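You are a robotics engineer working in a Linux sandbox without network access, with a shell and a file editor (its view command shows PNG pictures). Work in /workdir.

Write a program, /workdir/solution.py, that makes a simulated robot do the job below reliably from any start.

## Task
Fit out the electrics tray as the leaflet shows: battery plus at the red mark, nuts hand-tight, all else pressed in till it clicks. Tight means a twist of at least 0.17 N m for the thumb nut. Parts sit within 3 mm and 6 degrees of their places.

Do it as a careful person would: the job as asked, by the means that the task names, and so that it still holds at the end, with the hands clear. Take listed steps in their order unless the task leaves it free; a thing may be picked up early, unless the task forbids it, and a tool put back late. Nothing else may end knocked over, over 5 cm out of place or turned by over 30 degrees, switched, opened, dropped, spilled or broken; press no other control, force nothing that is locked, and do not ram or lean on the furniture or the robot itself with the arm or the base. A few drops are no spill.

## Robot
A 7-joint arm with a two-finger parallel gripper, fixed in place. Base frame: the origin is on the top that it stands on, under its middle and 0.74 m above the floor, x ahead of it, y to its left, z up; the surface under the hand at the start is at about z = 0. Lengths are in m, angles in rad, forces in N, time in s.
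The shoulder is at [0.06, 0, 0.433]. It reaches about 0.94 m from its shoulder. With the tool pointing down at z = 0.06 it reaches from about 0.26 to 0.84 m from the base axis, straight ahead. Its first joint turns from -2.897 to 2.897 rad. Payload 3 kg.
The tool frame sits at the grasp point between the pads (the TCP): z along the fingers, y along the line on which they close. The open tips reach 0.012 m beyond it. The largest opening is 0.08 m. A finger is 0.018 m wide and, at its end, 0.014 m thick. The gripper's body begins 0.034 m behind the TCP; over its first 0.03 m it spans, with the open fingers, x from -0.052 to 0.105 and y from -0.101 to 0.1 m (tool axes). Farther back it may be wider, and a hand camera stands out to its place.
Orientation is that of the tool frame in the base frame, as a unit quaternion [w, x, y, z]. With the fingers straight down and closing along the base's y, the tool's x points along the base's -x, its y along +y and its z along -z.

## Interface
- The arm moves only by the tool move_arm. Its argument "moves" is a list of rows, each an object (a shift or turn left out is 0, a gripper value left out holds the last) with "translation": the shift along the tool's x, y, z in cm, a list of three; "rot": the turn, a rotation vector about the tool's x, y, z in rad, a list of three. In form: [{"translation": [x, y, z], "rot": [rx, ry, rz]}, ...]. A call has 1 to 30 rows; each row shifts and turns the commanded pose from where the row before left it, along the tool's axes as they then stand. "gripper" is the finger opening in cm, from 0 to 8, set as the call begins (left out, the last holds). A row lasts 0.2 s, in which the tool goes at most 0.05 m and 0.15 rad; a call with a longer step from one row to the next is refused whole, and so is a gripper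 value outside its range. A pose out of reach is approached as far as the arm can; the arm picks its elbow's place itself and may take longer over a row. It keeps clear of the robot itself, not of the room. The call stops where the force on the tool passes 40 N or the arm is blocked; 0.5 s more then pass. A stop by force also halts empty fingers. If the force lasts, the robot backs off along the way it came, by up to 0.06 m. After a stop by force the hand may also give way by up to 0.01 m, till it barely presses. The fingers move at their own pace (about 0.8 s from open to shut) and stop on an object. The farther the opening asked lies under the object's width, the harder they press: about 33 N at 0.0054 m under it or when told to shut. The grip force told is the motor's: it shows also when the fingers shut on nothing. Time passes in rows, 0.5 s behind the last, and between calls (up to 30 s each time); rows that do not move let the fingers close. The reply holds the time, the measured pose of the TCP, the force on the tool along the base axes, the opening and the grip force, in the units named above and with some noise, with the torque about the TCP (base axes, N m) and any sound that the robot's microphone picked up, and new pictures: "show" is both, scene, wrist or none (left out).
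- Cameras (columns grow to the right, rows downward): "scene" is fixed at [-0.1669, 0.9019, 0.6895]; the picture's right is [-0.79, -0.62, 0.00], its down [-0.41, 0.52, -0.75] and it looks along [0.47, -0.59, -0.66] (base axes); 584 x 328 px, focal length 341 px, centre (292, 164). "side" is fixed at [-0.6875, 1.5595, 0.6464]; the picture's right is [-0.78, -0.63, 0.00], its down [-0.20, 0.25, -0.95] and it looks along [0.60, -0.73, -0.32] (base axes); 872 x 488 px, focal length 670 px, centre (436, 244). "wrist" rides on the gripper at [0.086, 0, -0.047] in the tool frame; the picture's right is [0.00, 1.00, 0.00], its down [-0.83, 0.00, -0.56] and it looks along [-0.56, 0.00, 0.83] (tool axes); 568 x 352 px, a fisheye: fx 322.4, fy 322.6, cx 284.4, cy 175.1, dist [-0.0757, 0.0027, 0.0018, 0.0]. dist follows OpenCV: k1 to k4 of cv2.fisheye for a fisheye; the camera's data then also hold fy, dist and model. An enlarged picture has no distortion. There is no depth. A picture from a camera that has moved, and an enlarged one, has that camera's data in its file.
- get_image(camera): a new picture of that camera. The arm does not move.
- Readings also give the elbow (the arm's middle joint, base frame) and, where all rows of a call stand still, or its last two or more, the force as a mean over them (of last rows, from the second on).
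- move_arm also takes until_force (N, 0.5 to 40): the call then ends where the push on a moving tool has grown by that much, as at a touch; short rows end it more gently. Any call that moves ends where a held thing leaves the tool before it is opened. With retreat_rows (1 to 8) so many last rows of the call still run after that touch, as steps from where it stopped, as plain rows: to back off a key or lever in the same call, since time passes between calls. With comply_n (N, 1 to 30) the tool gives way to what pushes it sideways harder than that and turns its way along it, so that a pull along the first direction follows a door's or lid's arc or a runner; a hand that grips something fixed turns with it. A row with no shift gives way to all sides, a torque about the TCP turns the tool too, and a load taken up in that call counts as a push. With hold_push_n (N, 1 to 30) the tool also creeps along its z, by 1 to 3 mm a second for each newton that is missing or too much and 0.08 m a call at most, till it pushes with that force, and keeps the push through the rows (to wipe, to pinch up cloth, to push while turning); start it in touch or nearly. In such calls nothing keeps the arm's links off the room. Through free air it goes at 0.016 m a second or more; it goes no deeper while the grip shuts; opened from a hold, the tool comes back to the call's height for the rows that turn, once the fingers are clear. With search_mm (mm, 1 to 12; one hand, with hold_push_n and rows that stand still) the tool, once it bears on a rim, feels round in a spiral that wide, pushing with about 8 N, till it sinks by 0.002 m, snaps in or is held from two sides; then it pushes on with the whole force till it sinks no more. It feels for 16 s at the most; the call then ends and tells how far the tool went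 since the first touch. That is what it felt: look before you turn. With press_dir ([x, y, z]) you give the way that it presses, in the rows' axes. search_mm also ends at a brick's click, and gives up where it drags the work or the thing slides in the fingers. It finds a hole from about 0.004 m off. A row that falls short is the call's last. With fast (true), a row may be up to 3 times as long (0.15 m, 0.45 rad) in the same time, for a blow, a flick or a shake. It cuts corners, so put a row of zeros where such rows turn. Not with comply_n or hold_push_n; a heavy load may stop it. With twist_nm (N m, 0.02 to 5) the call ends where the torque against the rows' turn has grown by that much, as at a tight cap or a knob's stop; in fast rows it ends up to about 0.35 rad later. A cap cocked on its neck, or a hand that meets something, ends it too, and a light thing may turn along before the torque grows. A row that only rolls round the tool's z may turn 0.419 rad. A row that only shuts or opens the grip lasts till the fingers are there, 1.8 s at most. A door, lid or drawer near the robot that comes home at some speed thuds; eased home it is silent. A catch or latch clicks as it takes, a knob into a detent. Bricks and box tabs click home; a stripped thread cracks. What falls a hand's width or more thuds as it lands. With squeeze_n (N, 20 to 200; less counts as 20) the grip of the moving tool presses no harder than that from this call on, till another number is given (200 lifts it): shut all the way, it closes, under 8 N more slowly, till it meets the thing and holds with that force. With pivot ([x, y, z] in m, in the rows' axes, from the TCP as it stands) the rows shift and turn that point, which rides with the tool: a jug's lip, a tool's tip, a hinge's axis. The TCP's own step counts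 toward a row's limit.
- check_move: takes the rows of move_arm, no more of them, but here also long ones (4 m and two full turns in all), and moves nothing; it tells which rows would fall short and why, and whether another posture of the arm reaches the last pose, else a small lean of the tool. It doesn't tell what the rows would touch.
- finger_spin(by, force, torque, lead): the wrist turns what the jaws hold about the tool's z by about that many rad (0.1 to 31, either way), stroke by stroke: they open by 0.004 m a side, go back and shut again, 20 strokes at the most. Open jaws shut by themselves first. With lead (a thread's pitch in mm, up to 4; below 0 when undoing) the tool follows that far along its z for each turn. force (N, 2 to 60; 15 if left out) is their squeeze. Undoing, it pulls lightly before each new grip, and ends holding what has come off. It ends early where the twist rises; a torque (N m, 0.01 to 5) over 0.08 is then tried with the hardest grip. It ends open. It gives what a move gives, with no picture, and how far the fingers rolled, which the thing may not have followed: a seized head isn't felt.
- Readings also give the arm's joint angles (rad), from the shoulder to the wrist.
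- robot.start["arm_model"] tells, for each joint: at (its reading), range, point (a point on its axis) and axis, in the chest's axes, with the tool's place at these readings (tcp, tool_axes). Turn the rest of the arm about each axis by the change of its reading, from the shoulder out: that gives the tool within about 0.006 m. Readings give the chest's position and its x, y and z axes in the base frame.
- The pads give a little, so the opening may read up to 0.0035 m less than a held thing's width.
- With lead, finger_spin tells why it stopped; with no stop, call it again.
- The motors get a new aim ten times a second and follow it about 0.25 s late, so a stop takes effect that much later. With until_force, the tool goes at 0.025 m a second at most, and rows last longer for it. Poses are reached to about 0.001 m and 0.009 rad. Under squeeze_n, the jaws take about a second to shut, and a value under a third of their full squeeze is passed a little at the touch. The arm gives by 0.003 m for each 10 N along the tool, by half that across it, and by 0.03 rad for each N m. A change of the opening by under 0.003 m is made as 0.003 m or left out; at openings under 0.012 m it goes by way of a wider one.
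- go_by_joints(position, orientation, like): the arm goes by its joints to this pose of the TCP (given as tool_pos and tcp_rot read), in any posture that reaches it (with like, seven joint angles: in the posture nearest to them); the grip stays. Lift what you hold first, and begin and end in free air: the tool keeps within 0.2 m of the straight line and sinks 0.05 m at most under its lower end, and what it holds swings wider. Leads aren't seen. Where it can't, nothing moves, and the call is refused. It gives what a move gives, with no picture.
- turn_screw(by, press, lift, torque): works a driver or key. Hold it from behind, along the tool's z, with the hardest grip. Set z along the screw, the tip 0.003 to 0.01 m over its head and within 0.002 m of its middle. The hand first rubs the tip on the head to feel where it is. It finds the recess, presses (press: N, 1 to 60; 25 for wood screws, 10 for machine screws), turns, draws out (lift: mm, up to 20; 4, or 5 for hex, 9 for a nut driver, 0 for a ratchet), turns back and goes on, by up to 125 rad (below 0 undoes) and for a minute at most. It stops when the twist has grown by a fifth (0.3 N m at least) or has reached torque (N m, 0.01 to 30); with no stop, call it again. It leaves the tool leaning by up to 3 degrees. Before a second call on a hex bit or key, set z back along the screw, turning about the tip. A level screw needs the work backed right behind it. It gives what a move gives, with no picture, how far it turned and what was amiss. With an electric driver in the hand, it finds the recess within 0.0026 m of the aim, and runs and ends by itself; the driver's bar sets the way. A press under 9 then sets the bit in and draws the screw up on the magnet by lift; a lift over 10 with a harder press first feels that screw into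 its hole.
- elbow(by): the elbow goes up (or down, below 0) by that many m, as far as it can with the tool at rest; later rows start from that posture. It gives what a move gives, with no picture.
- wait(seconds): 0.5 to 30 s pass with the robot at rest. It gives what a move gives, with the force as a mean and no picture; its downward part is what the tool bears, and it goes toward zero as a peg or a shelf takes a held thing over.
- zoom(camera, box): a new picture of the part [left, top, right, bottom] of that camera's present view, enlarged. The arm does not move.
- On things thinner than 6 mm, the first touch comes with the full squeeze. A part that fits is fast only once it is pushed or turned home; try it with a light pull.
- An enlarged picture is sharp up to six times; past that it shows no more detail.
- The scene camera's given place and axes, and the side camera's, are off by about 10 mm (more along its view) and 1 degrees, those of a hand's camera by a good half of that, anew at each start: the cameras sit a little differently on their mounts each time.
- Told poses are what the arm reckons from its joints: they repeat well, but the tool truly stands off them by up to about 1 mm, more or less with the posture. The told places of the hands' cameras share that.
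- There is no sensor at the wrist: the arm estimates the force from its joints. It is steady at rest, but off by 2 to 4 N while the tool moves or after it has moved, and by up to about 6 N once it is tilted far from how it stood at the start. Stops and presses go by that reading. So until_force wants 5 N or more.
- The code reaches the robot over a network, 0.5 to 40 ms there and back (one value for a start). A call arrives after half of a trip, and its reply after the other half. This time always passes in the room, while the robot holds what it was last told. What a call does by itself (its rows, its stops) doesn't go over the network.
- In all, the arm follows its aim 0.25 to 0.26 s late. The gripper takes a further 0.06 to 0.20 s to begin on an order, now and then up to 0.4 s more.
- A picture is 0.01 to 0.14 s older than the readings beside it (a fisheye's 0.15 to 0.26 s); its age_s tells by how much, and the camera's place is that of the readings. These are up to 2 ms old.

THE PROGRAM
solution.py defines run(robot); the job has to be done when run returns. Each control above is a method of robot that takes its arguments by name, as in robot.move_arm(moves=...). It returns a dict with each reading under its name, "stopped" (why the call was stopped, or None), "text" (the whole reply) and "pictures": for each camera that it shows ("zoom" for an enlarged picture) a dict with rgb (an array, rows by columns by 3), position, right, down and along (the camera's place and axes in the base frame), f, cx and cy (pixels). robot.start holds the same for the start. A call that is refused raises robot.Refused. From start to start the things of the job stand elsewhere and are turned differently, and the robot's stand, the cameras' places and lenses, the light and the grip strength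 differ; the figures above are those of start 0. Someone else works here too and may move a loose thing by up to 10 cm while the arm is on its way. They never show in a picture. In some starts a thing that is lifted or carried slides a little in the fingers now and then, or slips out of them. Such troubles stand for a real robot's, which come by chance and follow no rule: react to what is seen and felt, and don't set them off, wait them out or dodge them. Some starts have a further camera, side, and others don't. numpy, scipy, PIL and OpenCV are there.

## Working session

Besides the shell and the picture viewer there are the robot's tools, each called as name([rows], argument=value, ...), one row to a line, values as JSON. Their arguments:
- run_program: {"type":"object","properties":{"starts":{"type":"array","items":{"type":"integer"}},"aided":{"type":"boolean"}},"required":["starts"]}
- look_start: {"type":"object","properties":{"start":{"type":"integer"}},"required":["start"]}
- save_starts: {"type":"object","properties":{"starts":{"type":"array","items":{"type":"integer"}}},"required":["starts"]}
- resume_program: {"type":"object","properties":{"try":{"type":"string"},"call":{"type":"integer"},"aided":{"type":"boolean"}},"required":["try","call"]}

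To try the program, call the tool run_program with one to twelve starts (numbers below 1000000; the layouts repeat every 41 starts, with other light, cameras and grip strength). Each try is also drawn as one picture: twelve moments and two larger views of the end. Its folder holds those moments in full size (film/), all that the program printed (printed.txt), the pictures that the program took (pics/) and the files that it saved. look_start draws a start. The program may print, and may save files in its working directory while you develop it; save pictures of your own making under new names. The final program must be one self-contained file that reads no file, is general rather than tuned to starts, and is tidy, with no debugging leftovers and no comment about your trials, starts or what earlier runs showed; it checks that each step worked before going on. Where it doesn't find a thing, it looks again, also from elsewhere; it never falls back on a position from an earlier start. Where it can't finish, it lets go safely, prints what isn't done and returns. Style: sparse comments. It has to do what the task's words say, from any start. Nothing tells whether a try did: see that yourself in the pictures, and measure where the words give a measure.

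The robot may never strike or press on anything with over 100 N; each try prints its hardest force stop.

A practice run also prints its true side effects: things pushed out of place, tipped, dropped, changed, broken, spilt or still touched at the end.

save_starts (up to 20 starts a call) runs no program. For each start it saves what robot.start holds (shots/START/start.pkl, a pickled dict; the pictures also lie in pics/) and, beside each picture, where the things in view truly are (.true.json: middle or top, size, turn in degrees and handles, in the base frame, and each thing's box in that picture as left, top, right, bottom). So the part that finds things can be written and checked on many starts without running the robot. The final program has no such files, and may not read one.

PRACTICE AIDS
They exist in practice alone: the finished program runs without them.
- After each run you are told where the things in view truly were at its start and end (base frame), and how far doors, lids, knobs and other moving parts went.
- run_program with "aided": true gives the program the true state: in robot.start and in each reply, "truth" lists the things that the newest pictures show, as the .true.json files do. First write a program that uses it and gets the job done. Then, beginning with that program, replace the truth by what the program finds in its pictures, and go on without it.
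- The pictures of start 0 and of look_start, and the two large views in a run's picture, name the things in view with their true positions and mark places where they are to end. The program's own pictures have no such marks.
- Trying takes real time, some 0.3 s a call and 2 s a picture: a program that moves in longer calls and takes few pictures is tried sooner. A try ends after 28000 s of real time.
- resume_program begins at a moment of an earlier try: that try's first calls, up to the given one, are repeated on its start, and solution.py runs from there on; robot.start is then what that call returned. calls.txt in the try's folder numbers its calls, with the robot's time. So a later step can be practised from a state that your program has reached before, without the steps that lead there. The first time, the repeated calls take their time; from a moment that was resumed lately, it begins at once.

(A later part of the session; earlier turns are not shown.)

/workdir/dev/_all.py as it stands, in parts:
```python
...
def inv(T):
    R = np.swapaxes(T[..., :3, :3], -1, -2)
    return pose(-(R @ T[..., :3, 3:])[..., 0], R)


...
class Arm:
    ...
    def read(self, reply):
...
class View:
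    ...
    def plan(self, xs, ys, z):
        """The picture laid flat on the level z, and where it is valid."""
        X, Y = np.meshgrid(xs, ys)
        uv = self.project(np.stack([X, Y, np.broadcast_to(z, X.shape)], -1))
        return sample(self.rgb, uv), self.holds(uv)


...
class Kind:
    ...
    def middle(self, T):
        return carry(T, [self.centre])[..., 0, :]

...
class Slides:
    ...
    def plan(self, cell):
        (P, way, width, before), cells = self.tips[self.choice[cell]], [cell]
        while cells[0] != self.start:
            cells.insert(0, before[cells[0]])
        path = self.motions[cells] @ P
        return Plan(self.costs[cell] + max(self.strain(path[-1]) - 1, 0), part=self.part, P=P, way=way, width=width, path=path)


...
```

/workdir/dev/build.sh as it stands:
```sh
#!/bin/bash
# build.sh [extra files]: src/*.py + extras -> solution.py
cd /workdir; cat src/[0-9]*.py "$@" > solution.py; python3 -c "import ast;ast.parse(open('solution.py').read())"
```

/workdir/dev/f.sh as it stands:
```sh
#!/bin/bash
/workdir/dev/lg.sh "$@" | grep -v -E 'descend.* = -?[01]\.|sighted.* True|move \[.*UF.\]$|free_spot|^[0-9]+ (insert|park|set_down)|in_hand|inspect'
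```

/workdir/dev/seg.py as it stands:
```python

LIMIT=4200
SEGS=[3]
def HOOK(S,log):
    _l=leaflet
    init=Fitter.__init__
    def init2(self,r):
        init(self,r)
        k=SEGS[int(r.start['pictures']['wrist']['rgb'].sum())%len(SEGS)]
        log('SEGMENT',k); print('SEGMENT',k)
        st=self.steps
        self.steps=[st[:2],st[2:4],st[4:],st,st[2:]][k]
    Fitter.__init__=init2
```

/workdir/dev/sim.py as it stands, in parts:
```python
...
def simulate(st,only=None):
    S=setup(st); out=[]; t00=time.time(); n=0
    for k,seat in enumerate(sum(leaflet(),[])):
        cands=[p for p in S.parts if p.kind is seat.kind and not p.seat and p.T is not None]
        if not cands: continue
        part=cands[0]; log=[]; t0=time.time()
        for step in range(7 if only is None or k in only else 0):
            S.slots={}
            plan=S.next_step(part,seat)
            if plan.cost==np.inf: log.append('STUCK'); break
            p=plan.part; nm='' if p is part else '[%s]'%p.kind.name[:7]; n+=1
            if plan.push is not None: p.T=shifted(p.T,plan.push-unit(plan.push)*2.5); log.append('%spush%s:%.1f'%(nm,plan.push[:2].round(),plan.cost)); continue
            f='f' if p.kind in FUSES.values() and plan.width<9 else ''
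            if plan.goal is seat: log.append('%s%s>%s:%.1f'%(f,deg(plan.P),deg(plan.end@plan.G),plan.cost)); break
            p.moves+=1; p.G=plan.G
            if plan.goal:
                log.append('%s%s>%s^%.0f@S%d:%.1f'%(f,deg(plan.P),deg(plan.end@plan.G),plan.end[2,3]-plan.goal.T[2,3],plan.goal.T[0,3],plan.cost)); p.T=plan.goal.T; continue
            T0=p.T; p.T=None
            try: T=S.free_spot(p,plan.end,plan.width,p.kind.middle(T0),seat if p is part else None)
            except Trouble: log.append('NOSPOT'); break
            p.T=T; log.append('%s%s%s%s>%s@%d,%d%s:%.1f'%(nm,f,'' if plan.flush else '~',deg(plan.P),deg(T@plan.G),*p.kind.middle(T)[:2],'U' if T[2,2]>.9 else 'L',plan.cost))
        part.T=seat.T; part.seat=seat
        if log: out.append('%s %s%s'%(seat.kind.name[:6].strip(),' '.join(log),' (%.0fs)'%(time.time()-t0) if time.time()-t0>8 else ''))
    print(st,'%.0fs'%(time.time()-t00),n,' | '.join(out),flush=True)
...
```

```bash
cd /workdir/dev; python3 - <<'E'
s=open('sim.py').read()
s=s.replace("            if plan.push is not None:","            if plan.path is not None: d=plan.path[-1]@inv(plan.path[0]); log.append('%sdrag%s:%.1f'%(nm,(p.kind.middle(d@p.T)-p.kind.middle(p.T))[:2].round(),plan.cost)); p.T=d@p.T; continue\n            if plan.push is not None:")
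open('sim.py','w').write(s)
E
ls det_*.pkl | wc -l; export OMP_NUM_THREADS=1 OPENBLAS_NUM_THREADS=1; (timeout 560 python3 sim.py all 0 1 2 3 6 > /tmp/s1.txt 2>&1 & sleep 3; timeout 560 python3 sim.py all 12 17 27 26 8 > /tmp/s2.txt 2>&1; wait); cat /tmp/s1.txt /tmp/s2.txt
```

```text
41
0 36s 34 30 A f ~+40>+40@-160,-140L:24.4 +45>-33^3@S-98:3.2 +0>+0:0.9 | 20 A f +0>+0@-160,-140L:5.8 +45>-33^3@S-98:3.2 +0>+0:0.9 | 10 A f +0>+0@-160,-140L:7.5 +45>-33^3@S-98:3.2 +0>+0:0.9 | 15 A f +40>+0@-180,-80L:8.5 +40>-10@-180,-140L:7.5 +45>-33^3@S-98:3.4 +0>+0:0.9 | 10 A f ~-20>-20@-180,-80L:10.9 +55>-23^3@S-98:2.9 +0>+0:0.9 | 5 A fu +0>+0:2.8 | fuse c push[-0. 32.]:15.5 +13>+13:7.3 | relay +0>+0@440,180L:8.5 +53>-37@440,180U:4.5 +0>+0:0.6 | relay +0>+0:0.5 | flashe +0>+0:0.8 | regula -8>-8:1.3 | igniti -8>+25@440,180L:7.9 -30>+60@440,180U:4.4 +0>+0:0.5 | batter +0>+0:1.9 | bar +0>+0:0.5 | thumb +0>+0:0.5 | thumb +0>+0:0.5 | red ca +0>+0:0.9 | black +0>+0:0.9
1 22s 34 30 A f +10>+10@-120,-180L:7.3 +45>-33^3@S-98:3.2 +0>+0:0.9 | 20 A f f+0>+0:4.7 | 10 A f drag[12. -4.]:14.0 -5>-5@-120,-180L:6.6 +45>-33^3@S-98:3.2 +0>+0:0.9 | 15 A f [ignitio]+0>+0@-100,-160U:7.4 -20>+58^5@S-98:5.6 +0>+0:0.9 | 10 A f drag[91. 83.]:12.0 -20>+58^5@S-98:5.3 +0>+0:0.9 | 5 A fu +0>+0@-120,-260L:7.1 +45>-33^3@S-98:3.2 +0>+0:0.6 | fuse c drag[91. 75.]:11.0 -8>-1:1.3 | relay +15>+15@-200,-160L:8.6 -30>+60@-180,-220U:4.5 +0>+0:0.6 | relay -8>-8:1.4 | flashe +0>+0:2.1 | regula -38>+48@440,180U:4.5 +0>+0:0.6 | igniti +0>+0:0.5 | batter +0>+0:1.9 | bar +0>+0:0.5 | thumb +0>+0:0.5 | thumb +0>+0:0.5 | red ca +0>+0:0.9 | black -8>-8@-120,-140U:3.8 +0>+0:0.9
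2 30s 31 30 A f drag[-39.   6.]:13.6 +5>+5@-20,-140L:6.3 +45>-33^2@S180:3.2 +0>+0:1.2 | 20 A f +40>-38^6@S-98:7.2 +0>+0:0.9 | 10 A f ~+0>+0@-80,-140L:9.9 +45>-33^2@S180:3.1 +0>+0:1.2 | 15 A f STUCK | 10 A f +5>+5@-80,-140L:6.4 +45>-33^2@S180:3.2 +0>+0:1.2 | 5 A fu +45>-33^2@S180:2.9 +0>+0:1.2 | fuse c +15>+15:2.9 | relay +0>+0@-100,-160L:8.5 +53>-37@-100,-160U:4.5 +0>+0:0.6 | relay +0>+0:0.7 | flashe -23>+49@440,180U:5.3 +0>+0:0.5 | regula +0>+0:0.5 | igniti +0>+0:0.5 | batter +0>+0:1.9 | bar +0>+0:0.5 | thumb +0>+0:0.5 | thumb +0>+0:0.5 | red ca +53>-34@-140,-260L:9.3 -45>+45@-120,-200U:4.8 +0>+0:0.9 | black +0>+0:0.9
3 32s 35 30 A f [5 A fus]~+6>+6@440,180L:21.4 drag[ -2. -28.]:11.9 +0>+0@-80,-140L:6.8 +45>-33^2@S180:2.9 +0>+0:1.0 (10s) | 20 A f +0>+0:1.2 | 10 A f drag[  6. -39.]:10.3 -20>+58^5@S-98:4.9 +0>+0:0.9 | 15 A f +0>+0@-80,-140L:5.8 +45>-33^2@S180:3.0 +0>+0:1.0 | 10 A f -5>-5@-140,-140L:8.2 +45>-33^2@S180:2.9 +0>+0:1.0 | 5 A fu -20>+58^5@S-98:4.2 +0>+0:0.9 | fuse c drag[-39.  -4.]:12.4 +38>+38@-100,-200U:7.3 +0>+0:0.6 | relay +53>-37@-100,-140U:5.6 +0>+0:0.6 | relay -30>+60@-80,-140U:6.7 +0>+0:0.5 | flashe +0>+0:0.8 | regula +0>+0:0.5 | igniti +0>+0@-100,-160L:8.5 -30>+60@-100,-160U:4.4 +0>+0:0.5 | batter +0>+0:1.9 | bar +0>+0:0.5 | thumb +0>+0:0.5 | thumb +0>+0:0.5 | red ca +0>+0:0.9 | black +0>+0:0.9
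6 25s 31 30 A f +0>+0@440,20L:8.4 +45>-39^3@S335:2.5 f+5>+5:2.1 | 20 A f f+10>+10:3.7 | 10 A f +0>+0@440,140L:5.8 +45>-39^2@S335:2.4 -15>-15:3.0 | 15 A f +45>+45@440,180L:6.9 +45>-39^3@S335:3.0 +0>+0:1.6 | 10 A f +5>+5:2.6 | 5 A fu +0>+0@-260,-140L:6.6 +45>-39^3@S335:3.0 +0>+0:1.4 | fuse c +45>+45@-280,-200U:6.6 +0>+0:1.2 | relay -8>-8@-260,-40L:7.8 -30>+60@-260,-40U:4.5 +0>+0:0.6 | relay +0>+0:1.0 | flashe +0>+0:1.1 | regula -8>-8:2.3 | igniti +0>+0@440,100L:8.5 -30>+60@440,100U:4.4 +0>+0:0.8 | batter +0>+0:1.9 | bar +0>+0:0.5 | thumb +0>+0:0.5 | thumb +0>+0:0.9 | red ca +0>+0:0.9 | black +0>+0:1.2
12 37s 36 30 A f +15>+15@-180,-40L:8.6 +45>-33^3@S-98:3.3 +0>+0:0.9 | 20 A f +0>+0@-100,-140L:14.4 +45>-33^3@S-98:3.3 +0>+0:0.9 | 10 A f -20>+58^5@S-98:5.6 +0>+0:0.9 | 15 A f ~+0>-5@-220,-220L:11.0 +45>-33^3@S-98:3.2 +0>+0:0.9 | 10 A f -5>-5@-180,-40L:8.4 +45>-33^3@S-98:3.3 +0>+0:0.9 | 5 A fu +0>+0@440,180L:8.0 +45>-33^3@S-98:3.2 +0>+0:0.9 | fuse c ~+41>+41@-220,-260U:9.2 +0>+0:0.6 | relay +0>+0:0.8 | relay +0>+0:0.7 | flashe +30>-21@440,180L:8.0 -30>+60@440,180U:4.5 +0>+0:0.5 | regula -8>-8:1.4 | igniti -15>-14@440,180L:8.8 -30>+60@440,180U:4.4 +0>+0:0.6 | batter +0>+0:1.9 | bar +0>+0:0.5 | thumb +0>+0:0.5 | thumb +0>+0:0.5 | red ca +0>+0:0.9 | black +53>-32@-240,-20L:8.8 -38>+52@-200,-60U:6.3 +0>+0:0.9
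17 18s 30 30 A f f-10>-10:2.6 | 20 A f -10>-10:2.2 | 10 A f +35>+35@-80,-220L:8.9 +45>-33^3@S-98:3.3 +0>+0:0.9 | 15 A f +0>+0@-100,-140L:8.1 +45>-33^3@S-98:3.3 +0>+0:0.9 | 10 A f +0>+0@-100,-140L:5.9 +45>-33^3@S-98:3.2 +0>+0:0.9 | 5 A fu +15>+15@-80,-200L:6.2 +45>-33^3@S-98:3.2 +0>+0:0.9 | fuse c +15>+15:4.4 | relay +0>+0@-40,-160L:8.6 +53>-37@-100,-160U:4.5 +0>+0:0.6 | relay +1>+2:1.0 | flashe -30>+60@440,180U:4.4 +0>+0:0.5 | regula +0>+0:0.7 | igniti ~+42>-48@-100,-160U:10.8 +0>+0:0.5 | batter +0>+0:1.9 | bar +0>+0:0.5 | thumb +0>+0:0.5 | thumb +0>+0:0.5 | red ca +0>+0:0.9 | black +0>+0:0.9
27 15s 28 30 A f +0>+0:1.3 | 20 A f +0>+0@-80,-140L:7.4 +50>-28^2@S211:3.0 +0>+0:1.0 | 10 A f +0>+0:1.1 | 15 A f +0>+0@-120,-180L:6.3 +50>-34^3@S242:2.7 +0>+0:1.1 | 10 A f -5>+2:1.1 | 5 A fu +0>+0:1.1 | fuse c +15>+15:3.9 | relay +0>+0@-120,-200L:8.5 +53>-37@-120,-180U:4.6 +0>+0:0.6 | relay +2>+4:0.9 | flashe -30>+60@440,180U:4.7 +0>+0:0.5 | regula +0>+0:0.5 | igniti +0>+0@-20,-160L:8.5 -30>+60@-80,-160U:4.4 +0>+0:0.5 | batter +0>+0:1.9 | bar +0>+0:0.5 | thumb +0>+0:0.5 | thumb +0>+0:0.5 | red ca +0>+0:0.9 | black -15>-15@-120,-140U:3.8 +0>+0:0.9
26 22s 30 30 A f f-8>-5:3.3 | 20 A f -5>-5@-80,-140L:7.7 +45>-33^3@S-98:3.7 +0>+0:0.9 | 10 A f +0>+0:2.8 | 15 A f +0>+0@-100,-140L:5.8 +45>-33^3@S-98:3.2 +0>+0:0.9 | 10 A f -10>-10:2.1 | 5 A fu +18>-6@-140,-180L:9.4 +45>-33^3@S-98:3.3 +0>+0:0.9 | fuse c +15>+15:4.6 | relay +0>+0@-120,-160L:8.5 +53>-37@-120,-160U:4.5 +0>+0:0.6 | relay -8>-11:1.8 | flashe +0>+0:1.9 | regula +0>+0:0.9 | igniti +0>+0@-40,-160L:8.5 -30>+60@-80,-160U:4.4 +0>+0:0.5 | batter +0>+0:1.9 | bar +8>-1:1.0 | thumb +0>+0:0.5 | thumb +0>+0@-140,-260L:7.8 -45>+45@-120,-220U:4.7 +0>+0:0.5 | red ca +0>+0:1.3 | black +0>+0:0.9
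8 29s 28 30 A f -5>-5@-180,-160L:8.7 +45>-33^3@S-98:3.3 +0>+0:0.9 | 20 A f +0>+0@440,120L:5.8 +45>-33^3@S-98:3.2 +0>+0:0.9 | 10 A f +0>+0:2.4 | 15 A f drag[0. 4.]:25.1 STUCK | 10 A f +0>+0:2.8 | 5 A fu +10>+10@-180,-160L:6.5 +45>-39^3@S335:3.1 -5>-5:1.8 | fuse c push[ 0. 32.]:15.6 +13>+13:7.3 | relay +0>+0:0.6 | relay +2>-3:1.4 | flashe -8>+59@440,180U:4.3 +0>+0:0.5 | regula -8>-8:1.3 | igniti -8>-8@440,180L:7.8 -30>+60@440,180U:4.4 +0>+0:0.5 | batter +0>+0:1.9 | bar +0>+0:0.5 | thumb +0>+0:0.5 | thumb +0>+0:0.5 | red ca +0>+0:0.9 | black +0>+0:0.9
```

```bash
cd /workdir; sed -i 's/^LIMIT=4200/LIMIT=3200/' dev/seg.py; dev/build.sh dev/seg.py dev/spy.py; python3 -m pyflakes solution.py 2>/dev/null | head; df -h /workdir | tail -1; ls runs | tail -22 | tr '\n' ' '
```

```text
/dev/vda        252G  8.0G   74G  10% /
044_start104 044_start118 044_start43 044_start49 044_start57 044_start67 044_start79 044_start80 044_start81 044_start86 045_start12 045_start3 046_start108 046_start120 046_start121 046_start122 046_start145 046_start84 046_start87 046_start90 046_start94 046_start98 
```

run_program(starts=[124,126,127,130,132,133,134,136,137,138], aided=true)

```text
start 124: the program ran to its end; ended at 1635 s after 1079 calls; force stops 3, the hardest at 40 N; side effects: none; picture: runs/047_start124/film.png
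truly, at the start (base frame, m): scooter battery middle [0.345, 0.645, 0.056], turned -90.0 degrees; hold-down bar middle [0.247, 0.642, 0.015], turned 93.0 degrees; five amp fuse middle [0.243, 0.184, 0.012], turned 170.0 degrees; ten amp fuse middle [0.241, 0.0, 0.003], turned -112.0 degrees; fifteen amp fuse middle [0.361, 0.126, 0.012], turned -49.0 degrees; ten amp fuse middle [0.257, 0.158, 0.012], turned 118.0 degrees; twenty amp fuse middle [0.225, 0.169, 0.018], turned -90.0 degrees; thirty amp fuse middle [0.252, 0.052, 0.012], turned -179.0 degrees; thumb nut middle [0.202, 0.707, 0.017], turned -172.0 degrees; thumb nut middle [0.171, 0.563, 0.017], turned -34.0 degrees; terminal cap middle [0.18, 0.652, 0.017], turned -79.0 degrees; terminal cap middle [0.35, 0.732, 0.017], turned -86.0 degrees; square relay middle [0.361, 0.259, 0.021], turned 26.0 degrees; square relay middle [0.285, 0.125, 0.028], turned -90.0 degrees; ignition unit middle [0.35, 0.175, 0.036], turned -90.0 degrees; finned regulator middle [0.362, -0.015, 0.021], turned 0.0 degrees
truly, at the end (base frame, m): scooter battery middle [0.345, 0.645, 0.056], turned -90.0 degrees; hold-down bar middle [0.247, 0.642, 0.015], turned 93.0 degrees; five amp fuse middle [0.187, 0.488, 0.034], turned 90.0 degrees; ten amp fuse middle [-0.12, 0.55, 0.003], turned -136.0 degrees; fifteen amp fuse middle [0.187, 0.448, 0.034], turned 90.0 degrees; ten amp fuse middle [0.187, 0.428, 0.034], turned 90.0 degrees; twenty amp fuse middle [0.187, 0.408, 0.034], turned -90.0 degrees; thirty amp fuse middle [0.187, 0.388, 0.034], turned -90.0 degrees; thumb nut middle [0.202, 0.707, 0.017], turned -172.0 degrees; thumb nut middle [0.171, 0.563, 0.017], turned -34.0 degrees; terminal cap middle [0.18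, 0.652, 0.017], turned -79.0 degrees; terminal cap middle [0.35, 0.732, 0.017], turned -86.0 degrees; square relay middle [0.361, 0.259, 0.021], turned 26.0 degrees; square relay middle [0.285, 0.125, 0.028], turned -90.0 degrees; ignition unit middle [0.075, 0.481, 0.027], turned -135.0 degrees; finned regulator middle [0.362, -0.015, 0.021], turned 0.0 degrees
SEGMENT 3
Setback: the arm was stopped on its way
Setback: the fingers missed the 10 A fuse
Setback: the fingers missed the 5 A fuse
Stopped: a step could not be finished
Not done: 10 A fuse, fuse cover, relay, relay, flasher, regulator, ignition unit, battery, bar, thumb nut, thumb nut, red cap, black cap, the nuts are not tight
robot 1635 s, real 1814 s, cpu 195 s, calls 1078

start 126: the program ran to its end; ended at 2310 s after 1417 calls; force stops 0; side effects: none; picture: runs/047_start126/film.png
truly, at the start (base frame, m): scooter battery middle [0.395, 0.645, 0.056], turned -90.0 degrees; hold-down bar middle [0.325, 0.645, 0.022], turned -90.0 degrees; five amp fuse middle [0.308, 0.155, 0.012], turned -11.0 degrees; ten amp fuse middle [0.307, 0.126, 0.012], turned -97.0 degrees; fifteen amp fuse middle [0.388, 0.024, 0.012], turned -83.0 degrees; ten amp fuse middle [0.426, 0.125, 0.012], turned 14.0 degrees; twenty amp fuse middle [0.275, 0.169, 0.018], turned -90.0 degrees; thirty amp fuse middle [0.332, 0.159, 0.012], turned 176.0 degrees; thumb nut middle [0.23, 0.694, 0.017], turned 175.0 degrees; thumb nut middle [0.261, 0.571, 0.017], turned -142.0 degrees; terminal cap middle [0.142, 0.66, 0.008], turned 25.0 degrees; terminal cap middle [0.253, 0.616, 0.017], turned 60.0 degrees; square relay middle [0.417, 0.278, 0.021], turned -8.0 degrees; square relay middle [0.372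, 0.157, 0.021], turned -6.0 degrees; ignition unit middle [0.482, 0.467, 0.012], turned -11.0 degrees; finned regulator middle [0.4, 0.08, 0.028], turned -90.0 degrees
truly, at the end (base frame, m): scooter battery middle [0.343, 0.425, 0.072], turned -90.0 degrees; hold-down bar middle [0.352, 0.425, 0.116], turned -90.0 degrees; five amp fuse middle [0.237, 0.488, 0.034], turned -90.0 degrees; ten amp fuse middle [0.237, 0.468, 0.034], turned -89.0 degrees; fifteen amp fuse middle [0.237, 0.448, 0.034], turned -92.0 degrees; ten amp fuse middle [0.237, 0.428, 0.034], turned -90.0 degrees; twenty amp fuse middle [0.237, 0.408, 0.034], turned -90.0 degrees; thirty amp fuse middle [0.237, 0.388, 0.034], turned -92.0 degrees; thumb nut middle [0.352, 0.355, 0.121], turned -132.0 degrees; thumb nut middle [0.352, 0.495, 0.121], turned -176.0 degrees; terminal cap middle [0.334, 0.465, 0.119], turned -171.0 degrees; terminal cap middle [0.334, 0.385, 0.119], turned -4.0 degrees; square relay middle [0.289, 0.48, 0.044], turned 90.0 degrees; square relay middle [0.289, 0.415, 0.044], turned -90.0 degrees; ignition unit middle [0.343, 0.285, 0.052], turned 90.0 degrees; finned regulator middle [0.245, 0.285, 0.044], turned 90.0 degrees
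SEGMENT 3
Setback: the fingers missed the 5 A fuse
Setback: the fingers missed the 30 A fuse
Setback: the fingers met something beside the 10 A fuse
Setback: the fingers missed the 10 A fuse
The tray is fitted out.
robot 2310 s, real 2857 s, cpu 221 s, calls 1417

start 127: the program ran to its end; ended at 2325 s after 1474 calls; force stops 2, the hardest at 40 N; side effects: none; picture: runs/047_start127/film.png
truly, at the start (base frame, m): scooter battery middle [0.345, 0.645, 0.056], turned -90.0 degrees; hold-down bar middle [0.275, 0.645, 0.022], turned -90.0 degrees; five amp fuse middle [0.249, 0.087, 0.012], turned 108.0 degrees; ten amp fuse middle [0.252, 0.156, 0.012], turned -165.0 degrees; fifteen amp fuse middle [0.342, 0.123, 0.012], turned -34.0 degrees; ten amp fuse middle [0.251, 0.208, 0.012], turned -144.0 degrees; twenty amp fuse middle [0.161, 0.217, 0.012], turned 102.0 degrees; thirty amp fuse middle [0.239, 0.02, 0.012], turned -105.0 degrees; thumb nut middle [0.186, 0.701, 0.017], turned -30.0 degrees; thumb nut middle [0.229, 0.566, 0.017], turned 19.0 degrees; terminal cap middle [0.227, 0.654, 0.017], turned -166.0 degrees; terminal cap middle [0.168, 0.629, 0.017], turned 160.0 degrees; square relay middle [0.43, 0.301, 0.012], turned 130.0 degrees; square relay middle [0.285, 0.125, 0.028], turned -90.0 degrees; ignition unit middle [0.428, 0.365, 0.012], turned 85.0 degrees; finned regulator middle [0.35, 0.08, 0.028], turned -90.0 degrees
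truly, at the end (base frame, m): scooter battery middle [0.297, 0.425, 0.072], turned -89.0 degrees; hold-down bar middle [0.305, 0.425, 0.116], turned -89.0 degrees; five amp fuse middle [0.19, 0.487, 0.034], turned 91.0 degrees; ten amp fuse middle [0.19, 0.467, 0.034], turned 90.0 degrees; fifteen amp fuse middle [0.191, 0.447, 0.034], turned 92.0 degrees; ten amp fuse middle [0.191, 0.427, 0.034], turned 91.0 degrees; twenty amp fuse middle [0.191, 0.407, 0.034], turned 92.0 degrees; thirty amp fuse middle [0.191, 0.387, 0.034], turned -90.0 degrees; thumb nut middle [0.306, 0.355, 0.121], turned -58.0 degrees; thumb nut middle [0.305, 0.495, 0.121], turned -91.0 degrees; terminal cap middle [0.287, 0.465, 0.119], turned -81.0 degrees; terminal cap middle [0.288, 0.385, 0.119], turned 77.0 degrees; square relay middle [0.242, 0.479, 0.044], turned -90.0 degrees; square relay middle [0.243, 0.414, 0.044], turned -91.0 degrees; ignition unit middle [0.298, 0.285, 0.052], turned 91.0 degrees; finned regulator middle [0.2, 0.284, 0.044], turned 90.0 degrees
SEGMENT 3
Setback: the 15 A fuse slipped from the fingers
Setback: the arm was stopped on its way
The tray is fitted out.
robot 2325 s, real 2905 s, cpu 198 s, calls 1449

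start 130: the program ran to its end; ended at 2058 s after 1273 calls; force stops 1, the hardest at 40 N; side effects: none; picture: runs/047_start130/film.png
truly, at the start (base frame, m): scooter battery middle [0.735, 0.177, 0.056], turned -135.0 degrees; hold-down bar middle [0.686, 0.226, 0.022], turned -135.0 degrees; five amp fuse middle [0.308, -0.27, 0.012], turned -175.0 degrees; ten amp fuse middle [0.345, -0.08, 0.012], turned 125.0 degrees; fifteen amp fuse middle [0.226, -0.163, 0.018], turned -135.0 degrees; ten amp fuse middle [0.221, -0.21, 0.003], turned -5.0 degrees; twenty amp fuse middle [0.442, -0.218, 0.003], turned 149.0 degrees; thirty amp fuse middle [0.362, -0.142, 0.012], turned 49.0 degrees; thumb nut middle [0.662, 0.295, 0.017], turned 61.0 degrees; thumb nut middle [0.586, 0.21, 0.017], turned 34.0 degrees; terminal cap middle [0.752, 0.373, 0.008], turned -22.0 degrees; terminal cap middle [0.573, 0.304, 0.017], turned -78.0 degrees; square relay middle [0.545, -0.134, 0.012], turned 147.0 degrees; square relay middle [0.325, -0.149, 0.028], turned -135.0 degrees; ignition unit middle [0.649, -0.01, 0.027], turned -127.0 degrees; finned regulator middle [0.339, -0.226, 0.028], turned -135.0 degrees
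truly, at the end (base frame, m): scooter battery middle [0.544, 0.058, 0.072], turned -135.0 degrees; hold-down bar middle [0.549, 0.051, 0.116], turned -135.0 degrees; five amp fuse middle [0.513, 0.177, 0.034], turned 45.0 degrees; ten amp fuse middle [0.471, 0.135, 0.034], turned 46.0 degrees; fifteen amp fuse middle [0.485, 0.149, 0.034], turned -135.0 degrees; ten amp fuse middle [0.499, 0.163, 0.034], turned 45.0 degrees; twenty amp fuse middle [0.457, 0.121, 0.034], turned 46.0 degrees; thirty amp fuse middle [0.442, 0.106, 0.034], turned -136.0 degrees; thumb nut middle [0.5, 0.002, 0.121], turned 68.0 degrees; thumb nut middle [0.599, 0.101, 0.121], turned -22.0 degrees; terminal cap middle [0.566, 0.093, 0.119], turned 175.0 degrees; terminal cap middle [0.509, 0.036, 0.119], turned 125.0 degrees; square relay middle [0.544, 0.135, 0.044], turned 45.0 degrees; square relay middle [0.498, 0.089, 0.044], turned 45.0 degrees; ignition unit middle [0.444, -0.041, 0.052], turned 45.0 degrees; finned regulator middle [0.375, 0.028, 0.044], turned -135.0 degrees
SEGMENT 3
The tray is fitted out.
robot 2058 s, real 2705 s, cpu 152 s, calls 1273

start 132: the program ran to its end; ended at 2087 s after 1343 calls; force stops 1, the hardest at 40 N; side effects: none; picture: runs/047_start132/film.png
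truly, at the start (base frame, m): scooter battery middle [0.345, 0.645, 0.056], turned -90.0 degrees; hold-down bar middle [0.275, 0.645, 0.022], turned -90.0 degrees; five amp fuse middle [0.269, 0.022, 0.012], turned -73.0 degrees; ten amp fuse middle [0.356, 0.04, 0.012], turned -67.0 degrees; fifteen amp fuse middle [0.406, 0.082, 0.003], turned -99.0 degrees; ten amp fuse middle [0.249, 0.114, 0.012], turned 18.0 degrees; twenty amp fuse middle [0.319, 0.035, 0.012], turned -153.0 degrees; thirty amp fuse middle [0.365, 0.122, 0.012], turned 120.0 degrees; thumb nut middle [0.22, 0.69, 0.017], turned -90.0 degrees; thumb nut middle [0.233, 0.621, 0.017], turned 158.0 degrees; terminal cap middle [0.144, 0.779, 0.008], turned -8.0 degrees; terminal cap middle [0.353, 0.731, 0.017], turned -160.0 degrees; square relay middle [0.285, 0.19, 0.028], turned -90.0 degrees; square relay middle [0.415, 0.126, 0.012], turned -15.0 degrees; ignition unit middle [0.35, 0.175, 0.036], turned -90.0 degrees; finned regulator middle [0.35, 0.08, 0.028], turned -90.0 degrees
truly, at the end (base frame, m): scooter battery middle [0.293, 0.426, 0.072], turned -90.0 degrees; hold-down bar middle [0.301, 0.425, 0.116], turned -90.0 degrees; five amp fuse middle [0.187, 0.488, 0.034], turned 90.0 degrees; ten amp fuse middle [0.187, 0.428, 0.034], turned 90.0 degrees; fifteen amp fuse middle [0.187, 0.448, 0.034], turned 90.0 degrees; ten amp fuse middle [0.187, 0.468, 0.034], turned 89.0 degrees; twenty amp fuse middle [0.187, 0.408, 0.034], turned -90.0 degrees; thirty amp fuse middle [0.187, 0.388, 0.034], turned -90.0 degrees; thumb nut middle [0.302, 0.355, 0.121], turned -44.0 degrees; thumb nut middle [0.302, 0.495, 0.121], turned 68.0 degrees; terminal cap middle [0.283, 0.466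, 0.119], turned 112.0 degrees; terminal cap middle [0.283, 0.386, 0.119], turned 146.0 degrees; square relay middle [0.239, 0.48, 0.044], turned 90.0 degrees; square relay middle [0.239, 0.415, 0.044], turned -90.0 degrees; ignition unit middle [0.293, 0.285, 0.052], turned -89.0 degrees; finned regulator middle [0.195, 0.285, 0.044], turned 90.0 degrees
SEGMENT 3
Setback: the arm was stopped on its way
Setback: the fingers met something beside the 10 A fuse
The tray is fitted out.
robot 2087 s, real 2642 s, cpu 169 s, calls 1337

start 133: the program ran to its end; ended at 2127 s after 1350 calls; force stops 0; side effects: none; picture: runs/047_start133/film.png
truly, at the start (base frame, m): scooter battery middle [0.751, 0.193, 0.056], turned 72.0 degrees; hold-down bar middle [0.686, 0.226, 0.022], turned -135.0 degrees; five amp fuse middle [0.302, -0.273, 0.012], turned -136.0 degrees; ten amp fuse middle [0.336, -0.053, 0.018], turned -135.0 degrees; fifteen amp fuse middle [0.262, -0.241, 0.008], turned -122.0 degrees; ten amp fuse middle [0.383, -0.184, 0.012], turned 91.0 degrees; twenty amp fuse middle [0.286, -0.136, 0.012], turned 132.0 degrees; thirty amp fuse middle [0.373, -0.324, 0.003], turned -159.0 degrees; thumb nut middle [0.702, 0.323, 0.017], turned 167.0 degrees; thumb nut middle [0.617, 0.253, 0.017], turned 9.0 degrees; terminal cap middle [0.754, 0.373, 0.008], turned 49.0 degrees; terminal cap middle [0.551, 0.295, 0.017], turned -32.0 degrees; square relay middle [0.527, -0.134, 0.012], turned 68.0 degrees; square relay middle [0.325, -0.149, 0.028], turned -135.0 degrees; ignition unit middle [0.397, -0.125, 0.036], turned 69.0 degrees; finned regulator middle [0.339, -0.226, 0.028], turned -135.0 degrees
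truly, at the end (base frame, m): scooter battery middle [0.545, 0.058, 0.072], turned -135.0 degrees; hold-down bar middle [0.55, 0.051, 0.116], turned -135.0 degrees; five amp fuse middle [0.514, 0.177, 0.034], turned 44.0 degrees; ten amp fuse middle [0.471, 0.135, 0.034], turned -136.0 degrees; fifteen amp fuse middle [0.485, 0.149, 0.034], turned 44.0 degrees; ten amp fuse middle [0.499, 0.163, 0.034], turned 46.0 degrees; twenty amp fuse middle [0.457, 0.121, 0.034], turned 45.0 degrees; thirty amp fuse middle [0.443, 0.106, 0.034], turned -135.0 degrees; thumb nut middle [0.6, 0.1, 0.121], turned -126.0 degrees; thumb nut middle [0.5, 0.002, 0.121], turned 50.0 degrees; terminal cap middle [0.566, 0.093, 0.119], turned 113.0 degrees; terminal cap middle [0.51, 0.036, 0.119], turned -129.0 degrees; square relay middle [0.544, 0.135, 0.044], turned -135.0 degrees; square relay middle [0.499, 0.089, 0.044], turned 45.0 degrees; ignition unit middle [0.445, -0.041, 0.052], turned -135.0 degrees; finned regulator middle [0.375, 0.028, 0.044], turned 45.0 degrees
SEGMENT 3
Setback: the arm was stopped on its way
The tray is fitted out.
robot 2127 s, real 2703 s, cpu 162 s, calls 1349

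start 134: the program ran to its end; ended at 2213 s after 1345 calls; force stops 2, the hardest at 40 N; side effects: none; picture: runs/047_start134/film.png
truly, at the start (base frame, m): scooter battery middle [0.395, 0.545, 0.056], turned -90.0 degrees; hold-down bar middle [0.25, 0.456, 0.015], turned -1.0 degrees; five amp fuse middle [0.49, 0.02, 0.003], turned 7.0 degrees; ten amp fuse middle [0.232, 0.115, 0.012], turned -93.0 degrees; fifteen amp fuse middle [0.368, -0.055, 0.012], turned -4.0 degrees; ten amp fuse middle [0.426, -0.005, 0.012], turned -78.0 degrees; twenty amp fuse middle [0.403, 0.028, 0.012], turned 179.0 degrees; thirty amp fuse middle [0.313, -0.092, 0.006], turned -90.0 degrees; thumb nut middle [0.252, 0.601, 0.017], turned 110.0 degrees; thumb nut middle [0.331, 0.526, 0.017], turned 96.0 degrees; terminal cap middle [0.251, 0.688, 0.008], turned 151.0 degrees; terminal cap middle [0.151, 0.518, 0.008], turned 54.0 degrees; square relay middle [0.368, 0.071, 0.021], turned 166.0 degrees; square relay middle [0.335, 0.025, 0.028], turned -90.0 degrees; ignition unit middle [0.464, 0.152, 0.027], turned -99.0 degrees; finned regulator middle [0.41, -0.079, 0.028], turned 96.0 degrees
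truly, at the end (base frame, m): scooter battery middle [0.343, 0.325, 0.072], turned -90.0 degrees; hold-down bar middle [0.352, 0.325, 0.116], turned -90.0 degrees; five amp fuse middle [0.237, 0.388, 0.034], turned 89.0 degrees; ten amp fuse middle [0.237, 0.328, 0.034], turned 90.0 degrees; fifteen amp fuse middle [0.237, 0.348, 0.034], turned 90.0 degrees; ten amp fuse middle [0.237, 0.368, 0.034], turned 90.0 degrees; twenty amp fuse middle [0.237, 0.308, 0.034], turned 89.0 degrees; thirty amp fuse middle [0.237, 0.288, 0.034], turned -90.0 degrees; thumb nut middle [0.352, 0.255, 0.121], turned -70.0 degrees; thumb nut middle [0.352, 0.395, 0.121], turned -109.0 degrees; terminal cap middle [0.334, 0.365, 0.119], turned -88.0 degrees; terminal cap middle [0.334, 0.285, 0.119], turned 52.0 degrees; square relay middle [0.289, 0.38, 0.044], turned 90.0 degrees; square relay middle [0.289, 0.315, 0.044], turned 89.0 degrees; ignition unit middle [0.343, 0.185, 0.052], turned -90.0 degrees; finned regulator middle [0.245, 0.185, 0.044], turned 90.0 degrees
SEGMENT 3
Setback: the fingers missed the 30 A fuse
The tray is fitted out.
robot 2213 s, real 2761 s, cpu 235 s, calls 1342

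start 136: the program ran to its end; ended at 1917 s after 1217 calls; force stops 0; side effects: none; picture: runs/047_start136/film.png
truly, at the start (base frame, m): scooter battery middle [0.735, 0.177, 0.056], turned -135.0 degrees; hold-down bar middle [0.686, 0.226, 0.022], turned -135.0 degrees; five amp fuse middle [0.297, -0.125, 0.012], turned 172.0 degrees; ten amp fuse middle [0.336, -0.053, 0.018], turned -135.0 degrees; fifteen amp fuse middle [0.22, -0.196, 0.01], turned -135.0 degrees; ten amp fuse middle [0.248, -0.141, 0.018], turned 46.0 degrees; twenty amp fuse middle [0.248, -0.213, 0.012], turned -109.0 degrees; thirty amp fuse middle [0.384, -0.285, 0.003], turned 68.0 degrees; thumb nut middle [0.68, 0.325, 0.017], turned -55.0 degrees; thumb nut middle [0.576, 0.231, 0.017], turned 2.0 degrees; terminal cap middle [0.619, 0.334, 0.017], turned -78.0 degrees; terminal cap middle [0.782, 0.249, 0.017], turned -8.0 degrees; square relay middle [0.554, -0.031, 0.021], turned -62.0 degrees; square relay middle [0.325, -0.149, 0.028], turned -135.0 degrees; ignition unit middle [0.407, -0.159, 0.036], turned -135.0 degrees; finned regulator middle [0.279, -0.31, 0.021], turned -49.0 degrees
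truly, at the end (base frame, m): scooter battery middle [0.543, 0.057, 0.072], turned -135.0 degrees; hold-down bar middle [0.55, 0.05, 0.116], turned 45.0 degrees; five amp fuse middle [0.513, 0.177, 0.034], turned 46.0 degrees; ten amp fuse middle [0.471, 0.135, 0.034], turned 45.0 degrees; fifteen amp fuse middle [0.485, 0.149, 0.034], turned -135.0 degrees; ten amp fuse middle [0.499, 0.163, 0.034], turned 44.0 degrees; twenty amp fuse middle [0.456, 0.121, 0.034], turned 44.0 degrees; thirty amp fuse middle [0.442, 0.107, 0.034], turned -135.0 degrees; thumb nut middle [0.5, 0.002, 0.121], turned -43.0 degrees; thumb nut middle [0.599, 0.101, 0.121], turned 93.0 degrees; terminal cap middle [0.564, 0.092, 0.119], turned 10.0 degrees; terminal cap middle [0.508, 0.036, 0.119], turned -70.0 degrees; square relay middle [0.544, 0.135, 0.044], turned 45.0 degrees; square relay middle [0.498, 0.089, 0.044], turned 45.0 degrees; ignition unit middle [0.444, -0.041, 0.052], turned -135.0 degrees; finned regulator middle [0.375, 0.028, 0.044], turned 45.0 degrees
SEGMENT 3
The tray is fitted out.
robot 1917 s, real 2534 s, cpu 181 s, calls 1217

start 137: the program did not end by itself; ended at 931 s after 654 calls; force stops 0; side effects: none; picture: runs/047_start137/film.png
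truly, at the start (base frame, m): scooter battery middle [0.395, 0.545, 0.056], turned -90.0 degrees; hold-down bar middle [0.323, 0.579, 0.022], turned -91.0 degrees; five amp fuse middle [0.304, -0.111, 0.003], turned -53.0 degrees; ten amp fuse middle [0.463, 0.037, 0.003], turned 4.0 degrees; fifteen amp fuse middle [0.351, -0.075, 0.012], turned -130.0 degrees; ten amp fuse middle [0.275, 0.038, 0.018], turned -90.0 degrees; twenty amp fuse middle [0.36, 0.057, 0.012], turned -97.0 degrees; thirty amp fuse middle [0.271, -0.072, 0.012], turned -18.0 degrees; thumb nut middle [0.254, 0.634, 0.017], turned 59.0 degrees; thumb nut middle [0.296, 0.453, 0.017], turned 157.0 degrees; terminal cap middle [0.035, 0.552, 0.008], turned 34.0 degrees; terminal cap middle [0.456, 0.586, 0.008], turned -32.0 degrees; square relay middle [0.335, 0.09, 0.028], turned -90.0 degrees; square relay middle [0.335, 0.025, 0.028], turned -90.0 degrees; ignition unit middle [0.4, 0.075, 0.036], turned -90.0 degrees; finned regulator middle [0.427, -0.115, 0.021], turned -85.0 degrees
truly, at the end (base frame, m): scooter battery middle [0.395, 0.545, 0.056], turned -90.0 degrees; hold-down bar middle [0.323, 0.579, 0.022], turned -91.0 degrees; five amp fuse middle [0.237, 0.388, 0.034], turned -91.0 degrees; ten amp fuse middle [0.237, 0.368, 0.034], turned 91.0 degrees; fifteen amp fuse middle [0.237, 0.348, 0.034], turned 91.0 degrees; ten amp fuse middle [0.237, 0.328, 0.034], turned 89.0 degrees; twenty amp fuse middle [0.237, 0.308, 0.034], turned -90.0 degrees; thirty amp fuse middle [0.237, 0.288, 0.034], turned -90.0 degrees; thumb nut middle [0.254, 0.634, 0.017], turned 59.0 degrees; thumb nut middle [0.296, 0.453, 0.017], turned 157.0 degrees; terminal cap middle [0.035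, 0.552, 0.008], turned 34.0 degrees; terminal cap middle [0.456, 0.586, 0.008], turned -32.0 degrees; square relay middle [0.289, 0.38, 0.044], turned 90.0 degrees; square relay middle [0.289, 0.315, 0.044], turned 90.0 degrees; ignition unit middle [0.4, 0.075, 0.036], turned -90.0 degrees; finned regulator middle [0.427, -0.115, 0.021], turned -85.0 degrees
SEGMENT 3
Setback: the fingers missed the 30 A fuse

start 138: the program ran to its end; ended at 1667 s after 1013 calls; force stops 0; side effects: none; picture: runs/047_start138/film.png
truly, at the start (base frame, m): scooter battery middle [0.735, 0.177, 0.056], turned -135.0 degrees; hold-down bar middle [0.754, 0.299, 0.016], turned 46.0 degrees; five amp fuse middle [0.405, -0.28, 0.003], turned 152.0 degrees; ten amp fuse middle [0.308, 0.065, 0.007], turned 135.0 degrees; fifteen amp fuse middle [0.226, -0.163, 0.018], turned -135.0 degrees; ten amp fuse middle [0.294, -0.268, 0.011], turned -135.0 degrees; twenty amp fuse middle [0.314, -0.075, 0.018], turned -135.0 degrees; thirty amp fuse middle [0.221, -0.198, 0.009], turned -135.0 degrees; thumb nut middle [0.648, 0.303, 0.017], turned 16.0 degrees; thumb nut middle [0.619, 0.237, 0.017], turned -135.0 degrees; terminal cap middle [0.66, 0.381, 0.017], turned 105.0 degrees; terminal cap middle [0.566, 0.281, 0.017], turned -123.0 degrees; square relay middle [0.371, -0.103, 0.028], turned -135.0 degrees; square relay middle [0.293, -0.121, 0.028], turned 135.0 degrees; ignition unit middle [0.505, -0.088, 0.036], turned 41.0 degrees; finned regulator middle [0.362, -0.205, 0.028], turned 173.0 degrees
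truly, at the end (base frame, m): scooter battery middle [0.543, 0.058, 0.072], turned -135.0 degrees; hold-down bar middle [0.55, 0.052, 0.116], turned 45.0 degrees; five amp fuse middle [0.513, 0.177, 0.034], turned 45.0 degrees; ten amp fuse middle [0.471, 0.135, 0.034], turned -135.0 degrees; fifteen amp fuse middle [0.485, 0.149, 0.034], turned -135.0 degrees; ten amp fuse middle [0.499, 0.163, 0.034], turned -135.0 degrees; twenty amp fuse middle [0.457, 0.121, 0.034], turned -135.0 degrees; thirty amp fuse middle [0.442, 0.107, 0.034], turned -135.0 degrees; thumb nut middle [0.5, 0.002, 0.121], turned -139.0 degrees; thumb nut middle [0.599, 0.101, 0.121], turned -64.0 degrees; terminal cap middle [0.565, 0.093, 0.119], turned 148.0 degrees; terminal cap middle [0.508, 0.036, 0.119], turned -166.0 degrees; square relay middle [0.544, 0.135, 0.044], turned 44.0 degrees; square relay middle [0.498, 0.089, 0.044], turned -135.0 degrees; ignition unit middle [0.444, -0.041, 0.052], turned 44.0 degrees; finned regulator middle [0.375, 0.028, 0.044], turned 44.0 degrees
SEGMENT 3
Setback: the fingers met something beside the 15 A fuse
The tray is fitted out.
robot 1668 s, real 2266 s, cpu 138 s, calls 1012
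```

```bash
cd /workdir; ls runs/047_start137; tail -5 runs/047_start137/log.txt; cat runs/047_start137/printed.txt | tail; tail -3 runs/047_start137/calls.txt | cut -c1-200; dmesg 2>/dev/null | tail -5; free -m; cat dev/g.sh
```

```text
calls.txt
film
film.png
log.txt
pics
printed.txt
solution.py
 653  931  view 85 (568, 568) drift [ 0.7  0.3 -0.4] tool [-36.1   5.3 102. ]/y89,t0
 653  931  sighted  True Find([-35.2   4.1  44. ] z[-0.0, -0.0, 1.0] 0.81 R) ERR[-0.2  0.1  0. ] tilt 0/1  moved 0.5
 653  931 = True 
 653  931 finish <relay [-35.2   4.1  44. ]> [relay -35]
 653  931 ###### [flasher 30]
SEGMENT 3
Setback: the fingers missed the 30 A fuse
651 929.8 s move_arm
652 930.8 s wait
653 930.8 s zoom
               total        used        free      shared  buff/cache   available
Mem:            3984         382        3398          13         445        3602
Swap:              0           0           0
#!/bin/bash
/workdir/dev/f.sh "$@" | grep -v -E 'refused|play _|hunt <|Trouble the arm was stopped|ending <|next_step <' | sed -E 's/v[0-9]+ //g; s/ \([0-9]+s cpu\)//; s/ tilt [0-9]+\/[0-9]+//; s/ F \[[^]]*\] w0.0 \[.*left the tool.*/ DROP/' | cut -c1-130
```

```bash
cd /workdir; grep -n "####\|Trouble\|refused\|blocked\|40 N\|passed" runs/047_start124/log.txt | cut -c1-220 | head -70
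```

```text
20:  59   60 ###### [30 A fuse -8]
74: 149  220 ###### [20 A fuse -28]
97: 186  267 ###### [10 A fuse -48]
105: 194  284  !refused go_by_joints it found no way there; nothing moved [0.92, 0.37, 0.08, 2.83, 1.38, -0.03, -1.42] [-0.52, 0.42, 0.68, 2.97, -0.79, 0.11, 1.46]
161: 291  418 ###### [15 A fuse -68]
235: 409  580 ###### [10 A fuse -88]
247: 425  610  . move [407.7  30.   19.6] F [ 0.9 -0.1 -0.5] w0.0 ['stopped in row 15: the force on the tool passed its limit at 40 N (the readings are from after the stop)']
272: 468  672 !park Trouble the arm was stopped on its way
289: 499  713 !pick Trouble the fingers missed the 10 A fuse
324: 550  801 !pick Trouble the fingers missed the 10 A fuse
342: 577  844 !pick Trouble the fingers missed the 10 A fuse
366: 616  906 !pick Trouble the fingers missed the 10 A fuse
379: 639  939 !pick Trouble the fingers missed the 10 A fuse
381: 639  939 ###### [5 A fuse -108]
390: 655  958 !pick Trouble the fingers missed the 5 A fuse
442: 744 1070 ###### [10 A fuse -88]
454: 760 1104  . move [-49.7 -87.1  37.4] F [ 0.3  0.2 -0.6] w0.0 ['stopped in row 9: the force on the tool passed its limit at 40 N (the readings are from after the stop)']
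466: 780 1140 !pick Trouble the fingers missed the 10 A fuse
479: 800 1168 !pick Trouble the fingers missed the 10 A fuse
497: 827 1211 !pick Trouble the fingers missed the 10 A fuse
521: 863 1274 !pick Trouble the fingers missed the 10 A fuse
534: 884 1309 !pick Trouble the fingers missed the 10 A fuse
547: 907 1343 !pick Trouble the fingers missed the 10 A fuse
560: 924 1378  . move [-49.4 -87.3  37.1] F [ 0.3 -0.5 -2. ] w0.0 ['stopped in row 8: the force on the tool passed its limit at 40 N (the readings are from after the stop)']
572: 944 1412 !pick Trouble the fingers missed the 10 A fuse
585: 964 1449 !pick Trouble the fingers missed the 10 A fuse
608:1002 1517 !pick Trouble the fingers missed the 10 A fuse
621:1021 1548 !pick Trouble the fingers missed the 10 A fuse
645:1056 1598 !pick Trouble the fingers missed the 10 A fuse
658:1077 1632 !pick Trouble the fingers missed the 10 A fuse
```

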